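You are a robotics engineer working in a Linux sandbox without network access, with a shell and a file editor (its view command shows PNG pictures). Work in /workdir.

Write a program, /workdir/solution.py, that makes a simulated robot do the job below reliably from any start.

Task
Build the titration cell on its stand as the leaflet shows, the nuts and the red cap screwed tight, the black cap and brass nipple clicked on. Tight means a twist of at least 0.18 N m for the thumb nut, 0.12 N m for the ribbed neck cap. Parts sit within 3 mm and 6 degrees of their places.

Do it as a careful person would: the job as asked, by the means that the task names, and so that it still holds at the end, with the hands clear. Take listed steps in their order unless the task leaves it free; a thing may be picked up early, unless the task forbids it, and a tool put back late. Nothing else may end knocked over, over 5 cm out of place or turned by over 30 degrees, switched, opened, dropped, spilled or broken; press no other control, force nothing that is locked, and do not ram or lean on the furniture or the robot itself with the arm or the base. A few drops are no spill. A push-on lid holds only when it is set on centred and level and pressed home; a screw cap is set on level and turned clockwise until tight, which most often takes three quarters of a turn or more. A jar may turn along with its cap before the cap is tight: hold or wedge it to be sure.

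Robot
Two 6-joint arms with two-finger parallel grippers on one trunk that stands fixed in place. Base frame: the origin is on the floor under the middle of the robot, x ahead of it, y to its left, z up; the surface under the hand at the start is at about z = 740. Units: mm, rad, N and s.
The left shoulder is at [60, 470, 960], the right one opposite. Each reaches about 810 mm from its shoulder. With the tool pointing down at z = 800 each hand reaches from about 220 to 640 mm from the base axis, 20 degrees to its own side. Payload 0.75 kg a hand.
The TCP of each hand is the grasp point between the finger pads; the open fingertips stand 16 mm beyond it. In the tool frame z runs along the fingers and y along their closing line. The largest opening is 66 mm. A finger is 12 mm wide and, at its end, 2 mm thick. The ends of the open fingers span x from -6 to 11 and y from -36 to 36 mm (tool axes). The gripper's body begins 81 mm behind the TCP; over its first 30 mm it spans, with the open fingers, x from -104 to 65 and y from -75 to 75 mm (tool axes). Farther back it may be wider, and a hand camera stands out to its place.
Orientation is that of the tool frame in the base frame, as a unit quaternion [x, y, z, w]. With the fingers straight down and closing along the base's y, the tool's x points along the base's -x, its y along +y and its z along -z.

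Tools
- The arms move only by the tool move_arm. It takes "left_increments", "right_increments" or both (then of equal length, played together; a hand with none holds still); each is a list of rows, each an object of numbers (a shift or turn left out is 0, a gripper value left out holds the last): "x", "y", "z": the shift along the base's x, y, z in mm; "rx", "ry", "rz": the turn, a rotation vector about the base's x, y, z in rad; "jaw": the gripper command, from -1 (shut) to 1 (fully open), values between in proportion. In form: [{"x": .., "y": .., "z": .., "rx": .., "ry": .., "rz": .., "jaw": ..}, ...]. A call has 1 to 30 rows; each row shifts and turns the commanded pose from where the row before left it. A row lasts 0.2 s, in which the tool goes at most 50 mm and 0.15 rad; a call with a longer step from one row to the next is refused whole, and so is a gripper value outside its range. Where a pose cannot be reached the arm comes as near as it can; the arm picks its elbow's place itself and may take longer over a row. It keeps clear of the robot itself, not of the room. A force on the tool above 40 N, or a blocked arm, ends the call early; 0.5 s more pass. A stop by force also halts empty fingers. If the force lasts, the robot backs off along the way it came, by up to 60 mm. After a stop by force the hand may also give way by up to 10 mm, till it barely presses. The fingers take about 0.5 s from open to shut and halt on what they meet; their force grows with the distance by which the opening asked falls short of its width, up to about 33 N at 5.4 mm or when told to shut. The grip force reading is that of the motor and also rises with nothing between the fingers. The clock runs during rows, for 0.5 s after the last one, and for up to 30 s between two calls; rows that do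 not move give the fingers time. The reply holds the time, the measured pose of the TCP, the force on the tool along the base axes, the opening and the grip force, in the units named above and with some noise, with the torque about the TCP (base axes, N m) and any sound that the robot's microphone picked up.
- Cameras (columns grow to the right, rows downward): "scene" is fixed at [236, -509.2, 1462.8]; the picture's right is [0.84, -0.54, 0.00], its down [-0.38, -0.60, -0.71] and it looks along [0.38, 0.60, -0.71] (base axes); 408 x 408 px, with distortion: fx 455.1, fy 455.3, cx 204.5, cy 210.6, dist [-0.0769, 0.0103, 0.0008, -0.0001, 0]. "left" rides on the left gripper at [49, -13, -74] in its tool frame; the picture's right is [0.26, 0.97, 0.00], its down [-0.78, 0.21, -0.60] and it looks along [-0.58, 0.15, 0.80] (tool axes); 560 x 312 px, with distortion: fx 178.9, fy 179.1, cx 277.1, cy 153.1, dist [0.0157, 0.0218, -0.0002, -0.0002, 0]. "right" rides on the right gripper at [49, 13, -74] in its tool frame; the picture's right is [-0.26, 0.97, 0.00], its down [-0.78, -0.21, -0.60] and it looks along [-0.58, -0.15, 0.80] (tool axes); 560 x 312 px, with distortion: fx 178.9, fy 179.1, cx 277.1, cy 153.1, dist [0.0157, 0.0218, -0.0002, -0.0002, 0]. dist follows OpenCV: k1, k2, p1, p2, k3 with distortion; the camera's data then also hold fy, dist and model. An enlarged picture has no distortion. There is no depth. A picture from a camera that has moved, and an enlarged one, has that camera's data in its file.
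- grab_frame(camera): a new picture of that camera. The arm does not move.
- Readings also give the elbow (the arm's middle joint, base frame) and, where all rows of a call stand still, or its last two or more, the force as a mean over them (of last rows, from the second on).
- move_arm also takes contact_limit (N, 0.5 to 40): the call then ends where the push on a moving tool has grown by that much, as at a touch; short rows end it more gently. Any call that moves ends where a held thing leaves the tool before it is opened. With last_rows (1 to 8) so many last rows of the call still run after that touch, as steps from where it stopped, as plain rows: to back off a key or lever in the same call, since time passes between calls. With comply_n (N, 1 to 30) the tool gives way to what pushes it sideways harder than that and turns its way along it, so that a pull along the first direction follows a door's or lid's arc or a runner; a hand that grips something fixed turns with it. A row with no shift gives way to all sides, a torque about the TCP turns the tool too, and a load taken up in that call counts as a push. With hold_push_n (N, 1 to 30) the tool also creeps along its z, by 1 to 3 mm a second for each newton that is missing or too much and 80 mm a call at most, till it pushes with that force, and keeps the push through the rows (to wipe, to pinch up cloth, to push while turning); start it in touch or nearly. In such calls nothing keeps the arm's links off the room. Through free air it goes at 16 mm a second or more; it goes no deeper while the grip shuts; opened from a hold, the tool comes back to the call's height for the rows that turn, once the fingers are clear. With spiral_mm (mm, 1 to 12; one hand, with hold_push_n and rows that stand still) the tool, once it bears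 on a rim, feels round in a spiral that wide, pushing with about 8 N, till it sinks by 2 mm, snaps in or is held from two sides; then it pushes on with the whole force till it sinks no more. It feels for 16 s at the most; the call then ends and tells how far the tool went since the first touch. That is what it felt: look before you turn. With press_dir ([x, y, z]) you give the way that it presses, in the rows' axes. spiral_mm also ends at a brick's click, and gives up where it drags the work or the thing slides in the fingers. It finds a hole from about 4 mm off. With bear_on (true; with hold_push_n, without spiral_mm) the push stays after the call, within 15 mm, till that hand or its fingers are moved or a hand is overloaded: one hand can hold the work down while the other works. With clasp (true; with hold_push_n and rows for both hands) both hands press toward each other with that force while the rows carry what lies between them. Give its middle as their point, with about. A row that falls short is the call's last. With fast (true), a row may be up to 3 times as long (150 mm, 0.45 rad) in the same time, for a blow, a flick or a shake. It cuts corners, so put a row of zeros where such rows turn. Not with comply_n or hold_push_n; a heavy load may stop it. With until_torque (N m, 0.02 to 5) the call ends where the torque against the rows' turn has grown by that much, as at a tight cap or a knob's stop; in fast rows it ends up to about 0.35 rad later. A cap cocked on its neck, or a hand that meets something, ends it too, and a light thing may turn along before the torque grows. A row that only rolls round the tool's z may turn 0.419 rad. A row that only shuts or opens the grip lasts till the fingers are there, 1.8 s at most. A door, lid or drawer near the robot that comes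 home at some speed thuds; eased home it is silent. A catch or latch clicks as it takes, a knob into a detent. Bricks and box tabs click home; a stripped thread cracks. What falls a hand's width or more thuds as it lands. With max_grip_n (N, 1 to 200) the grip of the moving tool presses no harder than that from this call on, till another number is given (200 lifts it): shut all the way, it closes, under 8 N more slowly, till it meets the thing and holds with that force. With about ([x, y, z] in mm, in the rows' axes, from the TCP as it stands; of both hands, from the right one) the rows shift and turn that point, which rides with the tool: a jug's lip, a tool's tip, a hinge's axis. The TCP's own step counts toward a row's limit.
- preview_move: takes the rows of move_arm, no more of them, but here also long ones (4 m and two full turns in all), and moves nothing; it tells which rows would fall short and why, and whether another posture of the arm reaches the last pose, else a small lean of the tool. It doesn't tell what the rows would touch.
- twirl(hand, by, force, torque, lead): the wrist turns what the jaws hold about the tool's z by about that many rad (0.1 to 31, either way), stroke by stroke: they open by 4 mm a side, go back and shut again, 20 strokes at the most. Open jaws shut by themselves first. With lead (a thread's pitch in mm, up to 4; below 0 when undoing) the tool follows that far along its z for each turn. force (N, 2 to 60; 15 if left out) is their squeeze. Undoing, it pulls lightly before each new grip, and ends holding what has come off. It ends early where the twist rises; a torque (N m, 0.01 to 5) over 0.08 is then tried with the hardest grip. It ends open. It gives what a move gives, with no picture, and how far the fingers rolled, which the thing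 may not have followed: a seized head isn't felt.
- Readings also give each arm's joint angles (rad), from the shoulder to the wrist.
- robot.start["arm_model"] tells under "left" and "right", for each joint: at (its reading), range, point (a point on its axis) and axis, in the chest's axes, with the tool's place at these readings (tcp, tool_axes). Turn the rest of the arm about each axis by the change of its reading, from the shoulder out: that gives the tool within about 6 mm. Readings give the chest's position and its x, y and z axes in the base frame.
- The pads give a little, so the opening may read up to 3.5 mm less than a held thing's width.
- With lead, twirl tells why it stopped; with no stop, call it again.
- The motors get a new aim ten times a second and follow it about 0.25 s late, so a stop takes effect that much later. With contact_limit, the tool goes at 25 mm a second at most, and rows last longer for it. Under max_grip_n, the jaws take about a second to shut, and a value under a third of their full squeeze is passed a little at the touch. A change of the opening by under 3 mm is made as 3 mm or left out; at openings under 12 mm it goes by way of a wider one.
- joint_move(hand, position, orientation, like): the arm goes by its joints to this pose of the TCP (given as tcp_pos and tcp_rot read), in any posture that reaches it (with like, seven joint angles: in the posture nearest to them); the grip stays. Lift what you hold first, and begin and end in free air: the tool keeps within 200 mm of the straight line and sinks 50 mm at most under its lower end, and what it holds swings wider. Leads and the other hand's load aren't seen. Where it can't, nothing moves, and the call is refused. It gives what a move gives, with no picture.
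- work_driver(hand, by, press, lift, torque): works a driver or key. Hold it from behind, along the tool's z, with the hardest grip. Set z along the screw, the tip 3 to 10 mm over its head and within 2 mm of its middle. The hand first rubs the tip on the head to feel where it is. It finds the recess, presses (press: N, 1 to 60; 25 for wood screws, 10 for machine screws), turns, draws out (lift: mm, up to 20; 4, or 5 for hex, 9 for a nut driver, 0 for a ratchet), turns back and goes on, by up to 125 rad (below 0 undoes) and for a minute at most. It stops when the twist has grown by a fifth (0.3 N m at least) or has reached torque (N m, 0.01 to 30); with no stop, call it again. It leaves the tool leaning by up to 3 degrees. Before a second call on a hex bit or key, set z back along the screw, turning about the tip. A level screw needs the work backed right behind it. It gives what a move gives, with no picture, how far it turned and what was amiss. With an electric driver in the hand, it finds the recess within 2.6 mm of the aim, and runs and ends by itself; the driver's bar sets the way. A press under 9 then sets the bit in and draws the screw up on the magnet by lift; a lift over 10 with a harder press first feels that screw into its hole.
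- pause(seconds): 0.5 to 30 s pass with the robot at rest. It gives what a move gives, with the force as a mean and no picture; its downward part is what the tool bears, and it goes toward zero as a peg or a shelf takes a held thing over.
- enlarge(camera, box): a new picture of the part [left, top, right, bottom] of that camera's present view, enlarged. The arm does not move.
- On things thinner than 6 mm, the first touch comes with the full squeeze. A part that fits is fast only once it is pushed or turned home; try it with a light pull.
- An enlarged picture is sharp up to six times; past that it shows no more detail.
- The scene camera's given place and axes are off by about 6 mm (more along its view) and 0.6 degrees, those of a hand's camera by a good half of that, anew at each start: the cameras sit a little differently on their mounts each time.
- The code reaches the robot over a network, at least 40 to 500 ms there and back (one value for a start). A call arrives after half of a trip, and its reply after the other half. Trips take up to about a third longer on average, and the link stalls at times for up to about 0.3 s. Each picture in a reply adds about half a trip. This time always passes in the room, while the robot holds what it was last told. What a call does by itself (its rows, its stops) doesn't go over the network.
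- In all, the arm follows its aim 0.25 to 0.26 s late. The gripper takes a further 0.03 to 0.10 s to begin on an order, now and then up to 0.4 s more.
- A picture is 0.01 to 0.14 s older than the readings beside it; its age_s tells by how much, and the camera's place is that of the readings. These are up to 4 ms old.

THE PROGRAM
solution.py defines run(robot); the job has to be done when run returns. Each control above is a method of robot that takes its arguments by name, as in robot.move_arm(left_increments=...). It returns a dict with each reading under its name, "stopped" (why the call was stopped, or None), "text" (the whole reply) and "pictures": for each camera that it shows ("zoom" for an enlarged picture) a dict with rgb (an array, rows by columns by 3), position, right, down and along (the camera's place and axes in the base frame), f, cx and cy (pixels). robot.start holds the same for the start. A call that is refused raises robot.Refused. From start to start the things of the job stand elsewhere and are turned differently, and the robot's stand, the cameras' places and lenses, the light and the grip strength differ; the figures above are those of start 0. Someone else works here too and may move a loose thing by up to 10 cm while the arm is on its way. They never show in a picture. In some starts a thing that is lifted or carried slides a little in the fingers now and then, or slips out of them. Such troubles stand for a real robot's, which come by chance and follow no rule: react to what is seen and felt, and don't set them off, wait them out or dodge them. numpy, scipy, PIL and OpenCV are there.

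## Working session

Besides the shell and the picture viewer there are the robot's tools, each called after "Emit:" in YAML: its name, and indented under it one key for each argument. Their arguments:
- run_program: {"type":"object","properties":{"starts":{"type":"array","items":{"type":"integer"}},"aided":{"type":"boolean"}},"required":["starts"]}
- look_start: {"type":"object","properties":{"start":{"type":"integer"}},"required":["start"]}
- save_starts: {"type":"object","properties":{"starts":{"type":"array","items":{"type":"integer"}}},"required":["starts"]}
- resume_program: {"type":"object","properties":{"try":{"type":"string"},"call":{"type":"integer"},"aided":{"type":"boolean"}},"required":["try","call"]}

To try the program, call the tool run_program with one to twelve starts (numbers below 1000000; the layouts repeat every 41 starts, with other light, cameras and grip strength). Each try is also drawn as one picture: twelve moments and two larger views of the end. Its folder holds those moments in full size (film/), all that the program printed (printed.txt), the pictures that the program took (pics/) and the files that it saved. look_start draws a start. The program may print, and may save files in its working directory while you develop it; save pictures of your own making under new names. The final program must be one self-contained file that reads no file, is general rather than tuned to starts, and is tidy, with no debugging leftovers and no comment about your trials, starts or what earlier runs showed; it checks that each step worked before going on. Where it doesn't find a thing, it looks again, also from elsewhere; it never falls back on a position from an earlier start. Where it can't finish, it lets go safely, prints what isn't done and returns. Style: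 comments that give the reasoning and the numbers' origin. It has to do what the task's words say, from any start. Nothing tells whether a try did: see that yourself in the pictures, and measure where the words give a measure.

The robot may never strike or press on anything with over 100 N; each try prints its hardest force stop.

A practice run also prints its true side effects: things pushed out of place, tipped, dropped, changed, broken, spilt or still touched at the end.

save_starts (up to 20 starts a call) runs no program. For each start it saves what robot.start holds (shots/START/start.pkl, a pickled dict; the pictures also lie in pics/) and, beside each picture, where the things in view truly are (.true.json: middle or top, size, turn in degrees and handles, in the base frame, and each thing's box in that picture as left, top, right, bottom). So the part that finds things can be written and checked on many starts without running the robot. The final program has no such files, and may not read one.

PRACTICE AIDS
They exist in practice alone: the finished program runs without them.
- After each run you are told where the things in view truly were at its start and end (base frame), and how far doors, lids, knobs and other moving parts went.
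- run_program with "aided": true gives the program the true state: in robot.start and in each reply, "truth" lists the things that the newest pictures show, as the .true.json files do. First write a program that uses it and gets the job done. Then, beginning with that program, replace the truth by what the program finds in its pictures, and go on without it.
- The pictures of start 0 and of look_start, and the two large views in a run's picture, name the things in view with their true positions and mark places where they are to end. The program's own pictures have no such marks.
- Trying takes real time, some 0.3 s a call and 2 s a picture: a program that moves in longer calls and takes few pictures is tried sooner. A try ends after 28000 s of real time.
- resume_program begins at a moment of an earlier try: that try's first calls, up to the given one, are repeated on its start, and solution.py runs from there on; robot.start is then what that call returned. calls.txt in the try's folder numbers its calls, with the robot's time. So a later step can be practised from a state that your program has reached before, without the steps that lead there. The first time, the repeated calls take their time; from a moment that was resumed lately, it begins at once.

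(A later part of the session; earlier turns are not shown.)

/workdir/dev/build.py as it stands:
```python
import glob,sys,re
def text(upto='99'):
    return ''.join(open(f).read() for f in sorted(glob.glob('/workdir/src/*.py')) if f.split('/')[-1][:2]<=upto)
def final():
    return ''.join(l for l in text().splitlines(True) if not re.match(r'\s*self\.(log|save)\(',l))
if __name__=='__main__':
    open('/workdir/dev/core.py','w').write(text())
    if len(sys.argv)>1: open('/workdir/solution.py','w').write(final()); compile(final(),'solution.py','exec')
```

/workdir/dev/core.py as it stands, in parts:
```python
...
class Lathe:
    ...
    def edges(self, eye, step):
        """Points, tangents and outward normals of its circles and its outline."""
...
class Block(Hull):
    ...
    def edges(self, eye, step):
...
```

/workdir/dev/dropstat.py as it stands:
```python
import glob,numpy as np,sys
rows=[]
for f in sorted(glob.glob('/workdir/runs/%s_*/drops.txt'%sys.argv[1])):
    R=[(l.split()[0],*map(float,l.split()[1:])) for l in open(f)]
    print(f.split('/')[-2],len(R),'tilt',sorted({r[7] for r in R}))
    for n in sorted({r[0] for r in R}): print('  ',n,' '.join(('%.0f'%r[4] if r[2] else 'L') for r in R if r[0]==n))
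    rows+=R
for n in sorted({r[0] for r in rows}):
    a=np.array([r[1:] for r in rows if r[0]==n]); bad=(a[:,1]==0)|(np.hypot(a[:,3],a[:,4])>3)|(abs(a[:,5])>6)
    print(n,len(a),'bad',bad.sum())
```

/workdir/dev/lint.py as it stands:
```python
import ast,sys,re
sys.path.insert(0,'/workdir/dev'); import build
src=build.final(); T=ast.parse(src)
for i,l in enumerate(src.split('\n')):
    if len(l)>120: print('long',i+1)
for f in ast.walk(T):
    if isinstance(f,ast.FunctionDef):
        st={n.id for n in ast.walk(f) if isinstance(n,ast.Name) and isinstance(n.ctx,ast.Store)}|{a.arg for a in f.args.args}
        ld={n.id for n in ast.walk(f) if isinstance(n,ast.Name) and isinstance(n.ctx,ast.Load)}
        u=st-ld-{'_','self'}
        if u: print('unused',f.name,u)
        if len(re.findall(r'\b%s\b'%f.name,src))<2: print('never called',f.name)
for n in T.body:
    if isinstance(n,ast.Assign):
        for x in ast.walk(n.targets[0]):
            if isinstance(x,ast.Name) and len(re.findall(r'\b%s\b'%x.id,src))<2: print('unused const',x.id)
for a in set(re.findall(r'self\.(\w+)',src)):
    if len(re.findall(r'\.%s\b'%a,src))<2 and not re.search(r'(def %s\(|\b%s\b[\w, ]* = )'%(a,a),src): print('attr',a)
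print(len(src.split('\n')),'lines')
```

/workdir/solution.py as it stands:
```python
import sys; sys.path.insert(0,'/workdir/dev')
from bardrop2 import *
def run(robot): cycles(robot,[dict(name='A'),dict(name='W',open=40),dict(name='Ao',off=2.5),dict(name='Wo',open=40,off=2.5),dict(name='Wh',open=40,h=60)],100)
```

Emit:
run_program:
  starts: [294,295,296,297,298,299]

```text
start 294: the program ran to its end; ended at 956 s after 567 calls; force stops 0; side effects: none; picture: runs/096_start294/film.png
truly, at the start (base frame, mm): cell stand middle [476.0, 52.0, 813.0], turned -86.0 degrees; cell cup middle [651.0, 153.0, 777.0], turned -70.0 degrees; cell gasket middle [409.0, 198.0, 745.0], turned -123.0 degrees; cell head middle [427.0, 414.0, 754.0], turned -68.0 degrees; spacer middle [539.0, -112.0, 784.0], turned -93.0 degrees; spacer middle [536.0, -167.0, 784.0], turned -93.0 degrees; small stir bar middle [533.0, -222.0, 756.0], turned -93.0 degrees; joint sleeve middle [484.0, -109.0, 754.0], turned -93.0 degrees; joint sleeve middle [481.0, -164.0, 754.0], turned -93.0 degrees; joint sleeve middle [478.0, -219.0, 754.0], turned -93.0 degrees; septum plug middle [475.0, -274.0, 751.0], turned -93.0 degrees; generator electrode middle [658.0, -130.0, 806.0], turned -93.0 degrees; indicator electrode middle [652.0, -229.0, 810.0], turned -93.0 degrees; gas inlet middle [661.0, -80.0, 807.0], turned -93.0 degrees; bead tube middle [655.0, -179.0, 848.0], turned -93.0 degrees; vent stopper middle [530.0, -277.0, 754.0], turned -93.0 degrees
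truly, at the end (base frame, mm): cell stand middle [476.0, 52.0, 813.0], turned -86.0 degrees; cell cup middle [651.0, 153.0, 777.0], turned -70.0 degrees; cell gasket middle [409.0, 198.0, 745.0], turned -123.0 degrees; cell head middle [427.0, 414.0, 754.0], turned -68.0 degrees; spacer middle [540.0, -112.0, 784.0], turned -92.0 degrees; spacer middle [537.0, -167.0, 784.0], turned -93.0 degrees; small stir bar middle [380.0, -389.0, 744.0], turned -51.0 degrees; joint sleeve middle [485.0, -110.0, 754.0], turned -92.0 degrees; joint sleeve middle [483.0, -165.0, 754.0], turned -92.0 degrees; joint sleeve middle [481.0, -220.0, 754.0], turned -92.0 degrees; septum plug middle [479.0, -275.0, 752.0], turned -82.0 degrees; generator electrode middle [658.0, -130.0, 806.0], turned -93.0 degrees; indicator electrode middle [652.0, -229.0, 810.0], turned -93.0 degrees; gas inlet middle [661.0, -80.0, 807.0], turned -93.0 degrees; bead tube middle [655.0, -179.0, 848.0], turned -93.0 degrees; vent stopper middle [533.0, -277.0, 754.0], turned -93.0 degrees
no hand can bring the stir bar to its place

start 295: the program ran to its end; ended at 1029 s after 643 calls; force stops 0; side effects: none; picture: runs/096_start295/film.png
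truly, at the start (base frame, mm): cell stand middle [496.0, 85.0, 813.0], turned -95.0 degrees; cell cup middle [644.0, 260.0, 777.0], turned -75.0 degrees; cell gasket middle [356.0, 146.0, 745.0], turned -77.0 degrees; cell head middle [356.0, 344.0, 754.0], turned -91.0 degrees; spacer middle [460.0, -97.0, 784.0], turned -68.0 degrees; spacer middle [481.0, -148.0, 784.0], turned -68.0 degrees; small stir bar middle [501.0, -199.0, 756.0], turned -68.0 degrees; joint sleeve middle [409.0, -117.0, 754.0], turned -68.0 degrees; joint sleeve middle [430.0, -168.0, 754.0], turned -68.0 degrees; joint sleeve middle [450.0, -219.0, 754.0], turned -68.0 degrees; septum plug middle [471.0, -270.0, 751.0], turned -68.0 degrees; generator electrode middle [647.0, -127.0, 806.0], turned -92.0 degrees; indicator electrode middle [644.0, -227.0, 810.0], turned -92.0 degrees; gas inlet middle [649.0, -77.0, 807.0], turned -92.0 degrees; bead tube middle [646.0, -177.0, 848.0], turned -92.0 degrees; vent stopper middle [522.0, -250.0, 754.0], turned -68.0 degrees
truly, at the end (base frame, mm): cell stand middle [496.0, 85.0, 813.0], turned -95.0 degrees; cell cup middle [644.0, 260.0, 777.0], turned -75.0 degrees; cell gasket middle [356.0, 146.0, 745.0], turned -77.0 degrees; cell head middle [356.0, 344.0, 754.0], turned -91.0 degrees; spacer middle [460.0, -97.0, 784.0], turned -68.0 degrees; spacer middle [481.0, -148.0, 784.0], turned -68.0 degrees; small stir bar middle [182.0, 66.0, 744.0], turned 159.0 degrees; joint sleeve middle [409.0, -117.0, 754.0], turned -68.0 degrees; joint sleeve middle [430.0, -168.0, 754.0], turned -68.0 degrees; joint sleeve middle [450.0, -219.0, 754.0], turned -68.0 degrees; septum plug middle [471.0, -270.0, 751.0], turned -68.0 degrees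; generator electrode middle [647.0, -127.0, 806.0], turned -92.0 degrees; indicator electrode middle [644.0, -227.0, 810.0], turned -92.0 degrees; gas inlet middle [649.0, -77.0, 807.0], turned -92.0 degrees; bead tube middle [646.0, -177.0, 848.0], turned -92.0 degrees; vent stopper middle [522.0, -250.0, 754.0], turned -68.0 degrees
no hand can bring the stir bar to its place

start 296: the program ran to its end; ended at 2350 s after 1968 calls; force stops 0; side effects: none; picture: runs/096_start296/film.png
truly, at the start (base frame, mm): cell stand middle [457.0, 66.0, 813.0], turned -102.0 degrees; cell cup middle [616.0, 172.0, 777.0], turned -65.0 degrees; cell gasket middle [344.0, 223.0, 745.0], turned -81.0 degrees; cell head middle [471.0, 370.0, 754.0], turned -116.0 degrees; spacer middle [540.0, -120.0, 784.0], turned -111.0 degrees; spacer middle [520.0, -171.0, 784.0], turned -111.0 degrees; small stir bar middle [500.0, -222.0, 756.0], turned -111.0 degrees; joint sleeve middle [489.0, -100.0, 754.0], turned -111.0 degrees; joint sleeve middle [469.0, -151.0, 754.0], turned -111.0 degrees; joint sleeve middle [449.0, -202.0, 754.0], turned -111.0 degrees; septum plug middle [429.0, -254.0, 751.0], turned -111.0 degrees; generator electrode middle [632.0, -154.0, 806.0], turned -86.0 degrees; indicator electrode middle [639.0, -254.0, 810.0], turned -86.0 degrees; gas inlet middle [628.0, -104.0, 807.0], turned -86.0 degrees; bead tube middle [635.0, -204.0, 848.0], turned -86.0 degrees; vent stopper middle [480.0, -274.0, 754.0], turned -111.0 degrees
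truly, at the end (base frame, mm): cell stand middle [457.0, 66.0, 813.0], turned -102.0 degrees; cell cup middle [616.0, 172.0, 777.0], turned -65.0 degrees; cell gasket middle [344.0, 223.0, 745.0], turned -81.0 degrees; cell head middle [471.0, 370.0, 754.0], turned -116.0 degrees; spacer middle [541.0, -120.0, 784.0], turned -111.0 degrees; spacer middle [521.0, -171.0, 784.0], turned -111.0 degrees; small stir bar middle [292.0, 41.0, 744.0], turned 154.0 degrees; joint sleeve middle [489.0, -100.0, 754.0], turned -111.0 degrees; joint sleeve middle [470.0, -152.0, 754.0], turned -111.0 degrees; joint sleeve middle [450.0, -203.0, 754.0], turned -111.0 degrees; septum plug middle [430.0, -255.0, 751.0], turned -110.0 degrees; generator electrode middle [632.0, -154.0, 806.0], turned -86.0 degrees; indicator electrode middle [639.0, -254.0, 810.0], turned -86.0 degrees; gas inlet middle [628.0, -104.0, 807.0], turned -86.0 degrees; bead tube middle [635.0, -204.0, 848.0], turned -86.0 degrees; vent stopper middle [482.0, -274.0, 754.0], turned -111.0 degrees

start 297: the program ran to its end; ended at 2518 s after 1968 calls; force stops 0; side effects: none; picture: runs/096_start297/film.png
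truly, at the start (base frame, mm): cell stand middle [524.0, 87.0, 813.0], turned -68.0 degrees; cell cup middle [617.0, 260.0, 777.0], turned -106.0 degrees; cell gasket middle [361.0, 127.0, 745.0], turned -122.0 degrees; cell head middle [399.0, 396.0, 754.0], turned -126.0 degrees; spacer middle [428.0, -97.0, 784.0], turned -82.0 degrees; spacer middle [436.0, -151.0, 784.0], turned -82.0 degrees; small stir bar middle [444.0, -206.0, 756.0], turned -82.0 degrees; joint sleeve middle [374.0, -104.0, 754.0], turned -82.0 degrees; joint sleeve middle [381.0, -159.0, 754.0], turned -82.0 degrees; joint sleeve middle [389.0, -213.0, 754.0], turned -82.0 degrees; septum plug middle [397.0, -268.0, 751.0], turned -82.0 degrees; generator electrode middle [591.0, -138.0, 806.0], turned -81.0 degrees; indicator electrode middle [607.0, -237.0, 810.0], turned -81.0 degrees; gas inlet middle [583.0, -89.0, 807.0], turned -81.0 degrees; bead tube middle [599.0, -188.0, 848.0], turned -81.0 degrees; vent stopper middle [451.0, -260.0, 754.0], turned -82.0 degrees
truly, at the end (base frame, mm): cell stand middle [524.0, 87.0, 813.0], turned -68.0 degrees; cell cup middle [617.0, 260.0, 777.0], turned -106.0 degrees; cell gasket middle [361.0, 127.0, 745.0], turned -122.0 degrees; cell head middle [399.0, 396.0, 754.0], turned -126.0 degrees; spacer middle [428.0, -97.0, 784.0], turned -82.0 degrees; spacer middle [436.0, -151.0, 784.0], turned -82.0 degrees; small stir bar middle [281.0, -6.0, 744.0], turned -155.0 degrees; joint sleeve middle [374.0, -104.0, 754.0], turned -82.0 degrees; joint sleeve middle [381.0, -159.0, 754.0], turned -82.0 degrees; joint sleeve middle [389.0, -213.0, 754.0], turned -82.0 degrees; septum plug middle [397.0, -268.0, 751.0], turned -82.0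 degrees; generator electrode middle [591.0, -138.0, 806.0], turned -81.0 degrees; indicator electrode middle [607.0, -237.0, 810.0], turned -81.0 degrees; gas inlet middle [583.0, -89.0, 807.0], turned -81.0 degrees; bead tube middle [599.0, -188.0, 848.0], turned -81.0 degrees; vent stopper middle [451.0, -260.0, 754.0], turned -82.0 degrees

start 298: the program ran to its end; ended at 2080 s after 1947 calls; force stops 0; side effects: none; picture: runs/096_start298/film.png
truly, at the start (base frame, mm): cell stand middle [497.0, 56.0, 813.0], turned -99.0 degrees; cell cup middle [645.0, 266.0, 777.0], turned -92.0 degrees; cell gasket middle [504.0, 211.0, 745.0], turned -91.0 degrees; cell head middle [350.0, 315.0, 754.0], turned -84.0 degrees; spacer middle [428.0, -90.0, 784.0], turned -64.0 degrees; spacer middle [452.0, -139.0, 784.0], turned -64.0 degrees; small stir bar middle [477.0, -188.0, 756.0], turned -64.0 degrees; joint sleeve middle [379.0, -114.0, 754.0], turned -64.0 degrees; joint sleeve middle [403.0, -163.0, 754.0], turned -64.0 degrees; joint sleeve middle [427.0, -213.0, 754.0], turned -64.0 degrees; septum plug middle [452.0, -262.0, 751.0], turned -64.0 degrees; generator electrode middle [659.0, -172.0, 806.0], turned -96.0 degrees; indicator electrode middle [649.0, -272.0, 810.0], turned -96.0 degrees; gas inlet middle [664.0, -122.0, 807.0], turned -96.0 degrees; bead tube middle [654.0, -222.0, 848.0], turned -96.0 degrees; vent stopper middle [501.0, -238.0, 754.0], turned -64.0 degrees
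truly, at the end (base frame, mm): cell stand middle [497.0, 56.0, 813.0], turned -99.0 degrees; cell cup middle [645.0, 266.0, 777.0], turned -92.0 degrees; cell gasket middle [504.0, 211.0, 745.0], turned -91.0 degrees; cell head middle [350.0, 315.0, 754.0], turned -84.0 degrees; spacer middle [428.0, -90.0, 784.0], turned -64.0 degrees; spacer middle [452.0, -139.0, 784.0], turned -64.0 degrees; small stir bar middle [283.0, 37.0, 744.0], turned -24.0 degrees; joint sleeve middle [378.0, -114.0, 754.0], turned -64.0 degrees; joint sleeve middle [403.0, -163.0, 754.0], turned -64.0 degrees; joint sleeve middle [427.0, -213.0, 754.0], turned -64.0 degrees; septum plug middle [451.0, -262.0, 751.0], turned -64.0 degrees; generator electrode middle [659.0, -172.0, 806.0], turned -96.0 degrees; indicator electrode middle [649.0, -272.0, 810.0], turned -96.0 degrees; gas inlet middle [664.0, -122.0, 807.0], turned -96.0 degrees; bead tube middle [654.0, -222.0, 848.0], turned -96.0 degrees; vent stopper middle [500.0, -238.0, 754.0], turned -64.0 degrees

start 299: the program ran to its end; ended at 3185 s after 2040 calls; force stops 0; side effects: none; picture: runs/096_start299/film.png
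truly, at the start (base frame, mm): cell stand middle [527.0, 90.0, 813.0], turned -96.0 degrees; cell cup middle [665.0, 119.0, 777.0], turned -78.0 degrees; cell gasket middle [374.0, 184.0, 745.0], turned -88.0 degrees; cell head middle [404.0, 375.0, 754.0], turned -64.0 degrees; spacer middle [479.0, -100.0, 784.0], turned -67.0 degrees; spacer middle [500.0, -151.0, 784.0], turned -67.0 degrees; joint sleeve middle [428.0, -121.0, 754.0], turned -67.0 degrees; joint sleeve middle [450.0, -172.0, 754.0], turned -67.0 degrees; joint sleeve middle [471.0, -223.0, 754.0], turned -67.0 degrees; septum plug middle [492.0, -273.0, 751.0], turned -67.0 degrees; generator electrode middle [663.0, -113.0, 806.0], turned -90.0 degrees; indicator electrode middle [664.0, -213.0, 810.0], turned -90.0 degrees; gas inlet middle [663.0, -63.0, 807.0], turned -90.0 degrees; bead tube middle [664.0, -163.0, 848.0], turned -90.0 degrees; vent stopper middle [543.0, -252.0, 754.0], turned -67.0 degrees; thumb nut middle [629.0, 281.0, 748.0], turned -87.0 degrees
truly, at the end (base frame, mm): cell stand middle [527.0, 90.0, 813.0], turned -96.0 degrees; cell cup middle [665.0, 119.0, 777.0], turned -78.0 degrees; cell gasket middle [374.0, 184.0, 745.0], turned -88.0 degrees; cell head middle [404.0, 375.0, 754.0], turned -64.0 degrees; spacer middle [480.0, -101.0, 784.0], turned -67.0 degrees; spacer middle [502.0, -151.0, 784.0], turned -67.0 degrees; small stir bar middle [278.0, 12.0, 744.0], turned 148.0 degrees; joint sleeve middle [429.0, -122.0, 754.0], turned -67.0 degrees; joint sleeve middle [450.0, -172.0, 754.0], turned -67.0 degrees; joint sleeve middle [472.0, -223.0, 754.0], turned -67.0 degrees; septum plug middle [493.0, -274.0, 751.0], turned -67.0 degrees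; generator electrode middle [663.0, -113.0, 806.0], turned -90.0 degrees; indicator electrode middle [664.0, -213.0, 810.0], turned -90.0 degrees; gas inlet middle [663.0, -63.0, 807.0], turned -90.0 degrees; bead tube middle [664.0, -163.0, 848.0], turned -90.0 degrees; vent stopper middle [544.0, -253.0, 754.0], turned -67.0 degrees
```

```bash
cd /workdir; python3 dev/dropstat.py 096 | tail -5; cat > dev/dropstat2.py <<'E'
import glob,numpy as np,sys
rows=[]
for k,f in enumerate(sorted(x for a in sys.argv[1:] for x in glob.glob('/workdir/runs/%s_*/drops.txt'%a))):
    rows+=[(l.split()[0],k,*map(float,l.split()[1:])) for l in open(f)]
N=np.array([r[0] for r in rows]); A=np.array([r[1:] for r in rows])
k,pitch,ok,gap,al,ac,rot,tilt,n,cx,cy,cz=A[:,:12].T
bad=(ok==0)|(np.hypot(al,ac)>3.5)|(abs(rot)>6)
def table(name,v,edges):
    print(name,' | '.join('%g..%g: %d/%d (+%d)'%(a,b,bad[m].sum(),m.sum(),(bad&m&(al>0)).sum()) for a,b in zip(edges,edges[1:]) for m in [(v>=a)&(v<b)] if m.any()))
print(' | '.join('%s %d/%d'%(x,bad[N==x].sum(),(N==x).sum()) for x in sorted(set(N))))
table('run',k,range(40)); table('pitch',pitch,[-9,-.3,-.15,-.05,.05,.15,.3,9]); table('cx',cx,[-9,0,1,2,3,4,5,6,7,19])
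table('cy',cy,[-9,-1.5,-.8,-.3,.3,.8,1.5,9]); table('cz',cz,[0,11,12,12.5,13,13.5,14,15,19]); table('gap',gap,[0,6.9,7.05,7.15,7.25,7.35,7.5,9])
for x in sorted(set(N)):
    m=(N==x)&~bad; print(x,'good: along mean %.2f sd %.2f across mean %.2f sd %.2f rot sd %.2f'%(al[m].mean(),al[m].std(),ac[m].mean(),ac[m].std(),rot[m].std()))
E
python3 dev/dropstat2.py 096
```

```text
A 90 bad 22
Ao 90 bad 19
W 91 bad 12
Wh 86 bad 12
Wo 88 bad 15
A 20/90 | Ao 19/90 | W 12/91 | Wh 12/86 | Wo 15/88
run 0..1: 3/10 (+1) | 1..2: 5/17 (+5) | 2..3: 13/102 (+12) | 3..4: 13/105 (+2) | 4..5: 18/104 (+16) | 5..6: 26/107 (+25)
pitch -9..-0.3: 6/28 (+5) | -0.3..-0.15: 5/61 (+4) | -0.15..-0.05: 8/58 (+4) | -0.05..0.05: 14/73 (+11) | 0.05..0.15: 12/73 (+9) | 0.15..0.3: 14/64 (+13) | 0.3..9: 19/88 (+15)
cx -9..0: 3/32 (+3) | 0..1: 7/33 (+5) | 1..2: 5/49 (+3) | 2..3: 13/81 (+9) | 3..4: 16/100 (+13) | 4..5: 10/60 (+8) | 5..6: 13/51 (+10) | 6..7: 8/28 (+7) | 7..19: 3/11 (+3)
cy -9..-1.5: 2/9 (+1) | -1.5..-0.8: 5/28 (+4) | -0.8..-0.3: 15/86 (+12) | -0.3..0.3: 25/184 (+16) | 0.3..0.8: 21/99 (+19) | 0.8..1.5: 6/29 (+5) | 1.5..9: 4/10 (+4)
cz 0..11: 3/16 (+1) | 11..12: 19/127 (+17) | 12..12.5: 17/116 (+16) | 12.5..13: 22/108 (+13) | 13..13.5: 15/63 (+12) | 13.5..14: 2/14 (+2) | 15..19: 0/1 (+0)
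gap 6.9..7.05: 5/17 (+5) | 7.05..7.15: 32/217 (+19) | 7.15..7.25: 38/208 (+37) | 7.25..7.35: 1/1 (+0) | 7.5..9: 2/2 (+0)
A good: along mean 0.07 sd 1.02 across mean 0.36 sd 0.89 rot sd 0.85
Ao good: along mean -0.16 sd 1.01 across mean 0.25 sd 0.89 rot sd 0.76
W good: along mean -0.10 sd 1.02 across mean 0.36 sd 0.84 rot sd 1.06
Wh good: along mean 0.12 sd 1.04 across mean 0.40 sd 0.85 rot sd 0.68
Wo good: along mean -0.05 sd 0.84 across mean 0.34 sd 0.89 rot sd 0.76
```

```bash
cd /workdir; python3 dev/build.py x; python3 dev/lint.py; cmp solution.py /tmp/final_090.py && echo same; wc -l solution.py; sed -n 1,75p solution.py
```

```text
2272 lines
same
2271 solution.py
"""Builds the titration cell on its stand.

The parts fit with about 1 mm of play, while the arms' readings are off by
several mm and degrees. So nothing is done blind: outlines of the known parts
are fitted to enlarged pictures, and one filter learns from all fits where the
things are and how the arms and cameras err.

The bench is surveyed with the hand cameras, and the stand is drawn to where an
upright hand reaches its threads. Then each part, in the leaflet's order, is
taken, measured over its seat by both hands' cameras, lowered by feel and
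looked at again. Threads are turned to a measured torque, and catches are
pressed until they are heard to snap. Whatever goes otherwise is a Hitch: the
part is sought anew and its step is done again.
"""
import collections
import contextlib
import itertools

import cv2
import numpy as np
from scipy.spatial import ConvexHull
from scipy.spatial.transform import Rotation

EY, EZ = np.eye(3)[1:]
DEG = np.pi / 180


class Trouble(Exception):
    """The job cannot go on; the text says why."""


class Hitch(Trouble):
    """Something went otherwise than planned, which calls for a new look and a new try."""


# ----------------------------------------------------------------------------
# Geometry. Lengths are in mm and angles in rad; a pose is a pair (p, R).
# ----------------------------------------------------------------------------

def norm(v):
    return np.linalg.norm(v, axis=-1)


def unit(v):
    v = np.asarray(v, float)
    return v / np.maximum(norm(v), 1e-12)[..., None]


def wrap(angle):
    return (angle + np.pi) % (2 * np.pi) - np.pi


def turn(w):
    """The rotation matrix of a rotation vector."""
    return cv2.Rodrigues(np.asarray(w, float))[0]


def rotvec(R):
    return Rotation.from_matrix(R).as_rotvec()


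def ry(angle):
    c, s = np.cos(angle), np.sin(angle)
    return np.array([[c, 0, s], [0, 1, 0], [-s, 0, c]])


def rz(angle):
    c, s = np.cos(angle), np.sin(angle)
    return np.array([[c, -s, 0], [s, c, 0], [0, 0, 1]])


def bearing(v):
    return np.arctan2(v[1], v[0])
```

```bash
cd /workdir; cat src/60_bench.py src/70_find.py | grep -v "self.log\|self.save"
```

```text
# ----------------------------------------------------------------------------
# The bench: what stands where, how a hand gets somewhere, where to look from.
# ----------------------------------------------------------------------------

# The play of a part in a pocket or a hole.
SLOT_SPREAD = [0.6, 0.6, 0.2, 0.015, 0.015, 0]


def compose(a, b):
    return a[0] + a[1] @ b[0], a[1] @ b[1]


def inverse(a):
    return -a[0] @ a[1], a[1].T


def raised(pose, height):
    return pose[0] + height * EZ, pose[1]


def backed(pose, length):
    """A hand drawn back along its fingers."""
    return pose[0] - length * pose[1][:, 2], pose[1]


class Seat:
    """Where a part belongs, on another or (with no base) on the bench, and how far
    above that it comes free. keyed: it may not be turned about the vertical.
    play: by how much the fingers open there."""

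    def __init__(self, base, at, entry, R=np.eye(3), keyed=False, play=8.0):
        self.base, self.at, self.entry, self.R = base, np.array(at, float), entry, R
        self.keyed, self.play = keyed, play

    def pose(self, spin=0.0):
        p, R = self.base.pose() if self.base else (np.zeros(3), np.eye(3))
        return p + R @ self.at, rz(bearing(R[:, 0]) + spin) @ self.R


class Room:
    """What one hand, and what it carries, has to keep clear of. alone: for planning a
    place of work, which the other arm will leave.  berth: more room round all things."""
    # The robot keeps its arms apart, and off its trunk (which ends at x = 160), by
    # their readings; these may be 25 mm off.
    ARMS_APART, TRUNK = 25, 170

    def __init__(self, bench, arm, skip=(), also=(), alone=False, berth=0):
        self.arm, self.berth, self.trunk = arm, berth, self.TRUNK + 15 * alone
        things = [t for t in bench.things if t not in skip]
        self.standing = [t.body() for t in things if not t.rides_on(arm)]
        self.other = [] if alone else arm.other.bodies() + list(also)
        self.cargo = [t.kind.skin @ t.R.T + t.p for t in things if t.parent is arm]

    def left(self, q, gap=None, far=25.0):
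        """The clearance at these joint readings, if it is under `far`."""
        arm, aside = self.arm, EY * (self.arm.gap if gap is None else gap) / 2
        p, R = arm.pose(q)
        P = np.vstack([FINGER_SKIN + aside, FINGER_SKIN * [1, -1, 1] - aside, PALM_SKIN, *self.cargo]) @ R.T + p
        forearm = np.linspace(*arm.chain(arm.bent(q))[3][2:4], 8)
        far = min(far, P[:, 2].min() - TABLE, P[:, 0].min() - self.trunk)
        for bodies, extra in ((self.standing, self.berth), (self.other, self.ARMS_APART)):
            for body in bodies:
                if norm(body.middle - p) < body.size + 280:
                    far = body.clearance(P, far + extra) - extra
                if body.corners[:, 2].max() > forearm[:, 2].min() - 100:
                    far = body.clearance(forearm, far + extra + LINK.radius) - extra - LINK.radius
        return far


class Bench:
    def __init__(self, robot):
        self.robot, self.belief = robot, Belief()
        self.named, self.things = {}, []      # all things, and those whose place is known
        self.left, self.right = self.arms = [Arm(robot, self.belief, side) for side in ("left", "right")]
        self.left.other, self.right.other = self.right, self.left
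        self.scene = Camera(robot, self.belief, "scene", self.arms)
        for arm in self.arms:
            arm.camera = Camera(robot, self.belief, arm.side, self.arms, arm)
            arm.anchor()

    def add(self, name, kind, home=None):
        """A thing in its pocket or hole, or else about the middle of the bench."""
        thing = self.named[name] = Thing(self.belief, name, kind, home)
        thing.put(*((home.base, home.at) if home else (None, (480, 50, TABLE))), np.eye(3), SLOT_SPREAD)
        return thing

    def family(self, thing):
        return [t for t in self.named.values() if t.rides_on(thing)]

    # --- moving ---

    def rest(self, arm):
        """High up at its own side, clear of the other arm's work."""
        return arm.solve(np.array([330, -arm.sign * 330, 1020.0]), tool(arm.sign * 0.5, 0.2))

    def shaft(self, arm, room, q):
        """Ways straight up from a posture, by rising height, that are no tighter than it."""
        ways, start, spare = [[q]], arm.pose(q), room.left(q)
        least = min(max(spare - 2.5, min(spare - 1, -1.5)), 12)
        for height in (30, 60, 100, 150, 210):
            last = arm.pose(ways[-1][-1])
            # Where the arm is too short to rise straight, the hand draws back as it rises.
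            for back in (0, 20, 50):
                goal = last[0] + back * unit(arm.shoulder - last[0]) * [1, 1, 0]
                leg = arm.line(last, (np.r_[goal[:2], start[0][2] + height], start[1]), 12)
                if leg and min(room.left(s) for s in leg) > least:
                    ways.append(ways[-1] + leg)
                    break
            else:
                break
        return ways

    def back_out(self, arm, room):
        """A short move out of a tight place, in the direction that gains the most room."""
        p, R = arm.pose()
        legs = [arm.line((p, R), (p + 25 * unit(way), R), 6)
                for way in itertools.product((0, -1, 1), (0, -1, 1), (1, 0)) if any(way)]
        if any(legs) and room.left(arm.q) < 12:
            arm.follow(max(filter(None, legs), key=lambda leg: np.mean([room.left(q) for q in leg])), learn=0)

    def go(self, arm, goal, jaw=None):
        """Up as far as need be, across with 18 mm to spare, and down to the goal."""
        if goal is None:
            raise Hitch("the %s hand cannot reach its goal" % arm.side)
        room, best = Room(self, arm), (2.0, None)
        gap = max(arm.gap, jaw or 0)

        def routes():
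            yield [arm.q], [], [goal]
            ups, downs = self.shaft(arm, room, arm.q), self.shaft(arm, room, goal)
            pairs = sorted(itertools.product(ups, downs), key=lambda pair: len(pair[0]) + len(pair[1]))
            yield from ((up, [], down) for up, down in pairs[1:])
            yield from ((up, [self.rest(arm)], down) for up, down in pairs)

        for up, via, down in routes():
            stops, spare = [up[-1], *via, down[-1]], 18.0
            across = [q for a, b in zip(stops, stops[1:]) for q in arm.joint_path(a, b, 25)]
            for q in [up[-1], *across[::-1]]:
                spare = room.left(q, gap, spare)
                if spare <= best[0]:
                    break
            else:
                best = spare, (up, across, down)
                if spare >= 18:
                    break
        if best[1] is None:
            self.back_out(arm, room)
            raise Hitch("the %s arm has no free way" % arm.side)
        up, across, down = best[1]
        if len(up) > 1:
            arm.follow(up[1:], learn=0)
        arm.follow(arm.eased(across), jaw=jaw)
        if len(down) > 1:
            arm.follow(arm.eased(down[-2::-1]))

    def park(self, arm):
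        if abs(arm.q - self.rest(arm)).max() > 0.1:
            self.go(arm, self.rest(arm))

    # --- looking ---

    def blockers(self, view, skip=()):
        return view.hands + [t.body() for t in self.things if t not in skip]

    def vantage(self, arm, target, bodies, radius, unlike=(), also=(), near=190):
        """Goes where its camera sees most of the bodies within `radius` of the
        target, from a side unlike the given sight lines. False if nowhere."""
        room, camera, options = Room(self, arm, also=also), arm.camera, []
        jaw = None if arm.held else OPENING
        blockers = [b for b in room.standing + room.other[:5] if norm(b.middle - target) < b.size + 250]
        sight = camera.R @ SIGHT
        for swung, tilt, distance in itertools.product(
                (0, -0.35, 0.35, -0.7, 0.7), (0.2, 0.45, 0.7, 0.9, 1.1), (near, near + 45, near + 100)):
            R = tool(bearing(target - arm.shoulder) + swung, tilt)
            q = arm.solve(target - R @ (camera.p + sight * distance), R)
            if q is not None:
                novelty = min([norm(np.cross(R @ sight, unit(line))) for line in unlike] + [0.9])
                worth = novelty * np.sin(1.2 * tilt + 0.6) * (near / distance) ** 0.5 - 0.02 * arm.strain(q)
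                options.append((worth - 0.03 * abs(q - arm.q).max(), q, target - R @ sight * distance))
        best, best_q = 0.0, None
        for worth, q, eye in sorted(options, key=lambda option: -option[0]):
            if worth > best and room.left(q, jaw) >= 22:
                share = 1.0
                for body in bodies:
                    P, _, N = body.edges(eye, 2 + radius / 10)
                    P = (P + 0.05 * N + 0.8 * unit(eye - P))[norm(P - target) < radius]
                    P = P[~body.hides(eye, P)]
                    count = len(P)
                    for blocker in blockers:
                        P = P[~blocker.hides(eye, P)]
                    share *= (len(P) + 1) / (count + 1)
                if worth * share > best:
                    best, best_q = worth * share, q
        if best_q is not None:
            self.go(arm, best_q, jaw)
        return best_q is not None

    def fit(self, view, *things, judged=1, least=0.4, starts=3):
        """Lays the things on the view. True, and learnt from, if the first so many
        show edges along at least this share of their outline."""
        view.refresh()
        fit = Fit(view, things, self.blockers(view, things)).run(starts)
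        count = fit.count[:judged]
        good = count.sum() >= 12 and fit.support[:judged] @ count > least * count.sum()
        if good:
            fit.accept()
        return good

    def try_out(self, view, thing, guesses, spread):
        """Fits a thing from the best of some guesses (parent, p, R). True if it is there."""
        def merit(guess):
            thing.put(*guess, spread)
            fit = Fit(view, [thing], self.blockers(view, [thing])).run(2)
            # By chance, an outline lies on some edge along about a third of its length.
            return (fit.support[0] - 0.35) * fit.count[0]

        view.refresh()
        thing.put(*max(guesses, key=merit), spread)
        return self.fit(view, thing, least=0.48)


# ----------------------------------------------------------------------------
# Finding things whose place is not known.
# ----------------------------------------------------------------------------

# How well one view tells the pose of a thing that is propped up on another.
PROPPED_SPREAD = [5, 5, 6, 0.12, 0.12, 0.08]
# A pose, and the share of a thing's outline that lies on edges there.
Match = collections.namedtuple("Match", "share pose")
NO_MATCH = Match(0.0, None)


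def better(*matches):
    return max(matches, key=lambda match: match.share)


def is_propped(kind, R):
    return all(abs(lean(R) - lean(rest)) > 0.01 for rest in kind.rests())


def lying_spread(kind, R):
    """How well the place of a thing is known that has been found or set down. On its
    side, a plain cylinder lies exactly level; a thing with a collar, at some slant."""
    if is_propped(kind, R):
        return PROPPED_SPREAD
    on_side = abs(R[2, 2]) < 0.7
    slant = 0.03 * (on_side and abs(R[2, 2]) > 0.01)
    return [2.5, 2.5, 0.05 + 0.4 * on_side, slant, slant, 0.02 * kind.keyed + 0.1 * on_side]


class Finder(Bench):
    # A thing in full view shows edges along 0.5 to 0.75 of its outline;
    # laid on some other thing, the outline gets 0.4 at most.
    SURE, LIKELY, MAYBE = 0.6, 0.45, 0.3
    # Points whose views, about 200 by 350 mm each, cover the bench with overlap.
    GRID = [np.array([x, y, TABLE + 10]) for i, y in enumerate((400, 220, 40, -70, -220))
            for x in (380, 520, 660)[::(-1) ** i]]

    def overlook(self, target, margin=105, arm=None, swung=0.0, tilt=0.15, roll=0.0, distance=330):
        """Views from high above, as steep as the arm's reach allows: one, or none."""
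        arm = arm or (self.left if target[1] > 0 else self.right)
        camera, tilts = arm.camera, np.r_[np.arange(tilt, 1.0, 0.15), np.arange(tilt, -0.5, -0.15)[1:]]
        with contextlib.suppress(Hitch):
            self.park(arm.other)
            room = Room(self, arm)
            for tilt in tilts:
                R = tool(bearing(target - arm.shoulder) + swung, tilt, roll)
                q = arm.solve(target - R @ (camera.p + camera.R @ SIGHT * distance), R)
                if arm.strain(q) < 4 and room.left(q, OPENING) >= 22:
                    self.go(arm, q, OPENING)
                    return [camera.shoot(target[None], margin)]
        return []

    def taken(self, kind, pose, depth):
        """True if a thing could not lie there: so deep within another, or where one like it is."""
        surface, middle = kind.skin @ pose[1].T + pose[0], Body(kind.solids, *pose).middle
        return any(t.body().clearance(surface, 0) < -depth or t.kind is kind and norm(t.body().middle - middle) < 15
                   for t in self.things)

    def borrowed(self, view, body):
        """The share of an outline that runs within 1.5 mm of those of known things, where edges prove nothing."""
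        sight = unit(body.middle - view.eye)
        near = [b for b in (t.body() for t in self.things)
                if norm(np.cross(b.middle - view.eye, sight)) < b.size + body.size]
        own, *known = [view.project(view.outline(b, [o for o in near if o is not b])[0]) for b in [body] + near]
        apart = norm(own[:, None] - np.vstack([own[:0], *known])).min(1, initial=np.inf)
        return (apart < max(1.5 * view.scale(), 4)).sum() / (len(own) + 1)

    def settle(self, thing, family, view, p, R, propped=False):
        """How well the thing, and what stands in it, can be made to fit from this guess."""
        thing.put(None, p, R, PROPPED_SPREAD if propped else [4, 4, 1, 0.01, 0.01, 0.04])
        fit = Fit(view, family, self.blockers(view, family)).run(1)
        whole = sum(len(view.outline(body, [], -np.inf)[0]) for body in fit.bodies)
        found = fit.bodies[0].moved(fit.twist[:6], fit.bodies[0].middle)
        share = fit.support @ fit.count / (fit.count.sum() + 0.4 * (whole - fit.count.sum()))
        if share > self.MAYBE:
            lent = self.borrowed(view, found)
            share -= 0.35 * lent
        match = Match(share, (np.r_[found.p[:2], p[2]], turn(EZ * fit.twist[5]) @ R))
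        if propped:
            # With more freedom an outline fits better by chance, too.
            match = Match(share - 0.04, (found.p, found.R))
        return NO_MATCH if self.taken(thing.kind, match.pose, 6 if propped else 3) else match

    def match(self, thing, family, view, pixel, floor, rests, propped):
        """The best match of the thing, resting on the floor in one of these ways, with its patch near the pixel."""
        kind, guesses = thing.kind, []
        patch, reach = kind.patch[:3], (6 + 0.5 * kind.patch[3]) * view.scale()
        for rest in rests:
            # A turn by one step moves the outline by 7 px, the width of an edge in the maps.
            size = norm((kind.skin - patch) @ rest[:2].T).max() * view.scale()
            turns = int(2 * np.pi * size / 7) if kind.keyed or abs(rest[2, 2]) < 0.99 else 1
            height = floor - ((kind.skin - patch) @ rest[2]).min()
            for R in (rz(2 * np.pi * i / turns) @ rest for i in range(turns)):
                P, T = view.outline(Body(kind.solids, view.hit(pixel, height) - R @ patch, R), [], -reach)
                for score, shift in view.shifts(P, T, reach, 1) if len(P) > 7 else ():
                    guesses.append((score * len(P) ** 0.5, view.hit(pixel + shift, height) - R @ patch, R))
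        best, tried = NO_MATCH, []
        for _, p, R in sorted(guesses, key=lambda guess: -guess[0]):
            if (len(tried) < 3 + 3 * propped and all(abs(R - other).max() > 0.15 for other in tried)
                    and not self.taken(kind, (p, R), 10)):
                tried.append(R)
                best = better(best, self.settle(thing, family, view, p, R, propped))
        if kind.keyed and best.share > self.MAYBE:
            # The two ends of the tray, the rack or the head differ only by what stands on them.
            best = better(best, self.settle(thing, family, view, best.pose[0], best.pose[1] @ rz(np.pi), propped))
        return best

    def pick_out(self, thing, family, views, fallen, done=()):
        """The best match among the likeliest patches of some views, leaving out the places that are done."""
        kind, best = thing.kind, NO_MATCH
        shelves = [(t.body(), solid) for t in self.things for solid in t.kind.solids
                   if fallen and isinstance(solid, Block) and lean(t.pose()[1]) < 0.1]
        blobs = [(view, strength, pixel, floor) for view in views for strength, pixel, floor in
                 view.blobs(kind.colour, kind.patch[3], self.blockers(view, family), shelves)
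                 if all(norm(view.hit(pixel, body.middle[2]) - body.middle) > body.size for body in done)]
        blobs.sort(key=lambda blob: -blob[1])
        tries = [(blob, [np.eye(3)], False) for blob in blobs[:6]]
        if fallen:
            tries = [(blob, kind.rests(), False) for blob in blobs[:10]]
            # With a free slant, the outline of a small, colourless thing would fit nearly anywhere.
            tries += [(blob, kind.leans(), True) for blob in blobs[:3] if kind.colour or kind.radius > 30]
        for (view, _, pixel, floor), rests, propped in tries:
            best = better(best, self.match(thing, family, view, pixel, floor, rests, propped))
            if best.share > self.SURE:
                break
        return best

    def sift(self, thing, family, views, fallen, done):
        """The best of up to three matches in some views. A look from nearer tells a true
        match from a chance one; the places looked at so are added to those that are done."""
        best = NO_MATCH
        for _ in range(3):
            match = self.pick_out(thing, family, views, fallen, done)
            if match.share <= self.MAYBE or (match.share >= self.SURE and not fallen):
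                return better(best, match)
            body = Body(thing.kind.solids, *match.pose)
            done.append(body)
            for view in self.overlook(body.middle, body.size + 15, tilt=0.3, distance=200 + body.size):
                again = self.settle(thing, family, view, *match.pose, is_propped(thing.kind, match.pose[1]))
                match = better(again, self.pick_out(thing, family, [view], fallen))
            best = better(best, match)
            if best.share > self.SURE:
                break
        return best

    def find(self, thing, views=(), fallen=False):
        """Looks in the given views, then round its last place and on over the whole
        bench, and then all over again from other sides. What has fallen may lie on
        any of its sides, and on other things, so that chance matches come out higher.
        Once the whole bench has shown nothing better, a fainter match will do."""
        family, last = self.family(thing), np.r_[thing.pose()[0][:2], TABLE + 10]
        self.things = [t for t in self.things if t not in family]
        points, best = [last] + sorted(self.GRID, key=lambda point: norm(point - last)), NO_MATCH
        for swung, tilt, enough in ((0, 0.15, self.LIKELY + 0.1 * fallen), (0.6, 0.45, 0.41), (-0.6, 0.45, 0.37)):
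            fresh, done = (self.overlook(point, 115, swung=swung, tilt=tilt) for point in points), []
            for some in itertools.chain([views], fresh):
                best = better(best, self.sift(thing, family, some, fallen, done))
                if best.share > enough:
                    thing.put(None, *best.pose, lying_spread(thing.kind, best.pose[1]))
                    self.things += family
                    if fallen:
                        body = thing.body()
                        for view in self.overlook(body.middle, body.size + 15, None, 0.6, 0.6, 0, 200 + body.size):
                            self.fit(view, thing)
                    return
            views = ()
        raise Trouble("the %s is nowhere to be seen" % thing.name)

    def calibrate(self, stand):
        """Finds each arm's errors by looking at the stand from unlike postures. A false
        fit would spoil all that follows, so the search is wide and the test is strict."""
        stand.loosen([25, 25, 0, 0, 0, 0.06])
        for arm in self.arms:
            seen = 0
            # The first views are fitted far from the truth; they are taken again at the end.
            for tilt, swung, roll in ((0.1, 0, 0), (0.7, -0.4, 0.5), (0.6, 0.4, -0.6), (0.3, 0.3, 1.2),
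                                      (0.4, -0.3, -1.2), (0.75, 0, 0), (0.1, 0, 0)):
                for view in self.overlook(stand.point(0, 0, 60), 95, arm, swung, tilt, roll, 290):
                    seen += self.fit(view, stand, least=0.55, starts=20)
            if seen < 4:
                raise Trouble("the %s hand's camera does not make out the stand" % arm.side)

    def find_leaflet(self):
        """It leans by 30 degrees at the far end of the hands' reach, and only has to
        be kept clear of. Its panels look alike, so the fit is begun at several places."""
        leaflet = self.add("leaflet", LEAFLET)
        guesses = [(None, (720, y, TABLE + 3), ry(30 * DEG)) for y in range(-40, 260, 35)]
        for tilt, arm in itertools.product((0.9, 0.7, 0.5), self.arms):
            for view in self.overlook(np.array([760, 130, 850.0]), 280, arm, tilt=tilt, distance=480):
                if self.try_out(view, leaflet, guesses, [15, 12, 2, 0.005, 0.01, 0.04]):
                    self.things.append(leaflet)
                    return

    def survey(self):
        stand = self.add("stand", STAND)
        self.find(stand)
        # Its two long sides are alike but for the label, which faces the worker.
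        if stand.R[0, 1] < 0:
            stand.R = stand.R @ rz(np.pi)
        self.calibrate(stand)
        self.find_leaflet()
        tray, rack = self.add("tray", TRAY), self.add("rack", RACK)
        for name, (kind, x, y) in POCKETS.items():
            self.add(name, kind, Seat(tray, (x, y, 4 - kind.foot), 6))
        for name, (kind, x) in HOLES.items():
            self.add(name, kind, Seat(rack, (x, 0, RACK.top), -kind.foot))
        views = [view for point in self.GRID for view in self.overlook(point)]
        for thing in [tray, rack] + [self.add(name, kind) for name, kind in LOOSE.items()]:
            self.find(thing, views)
```

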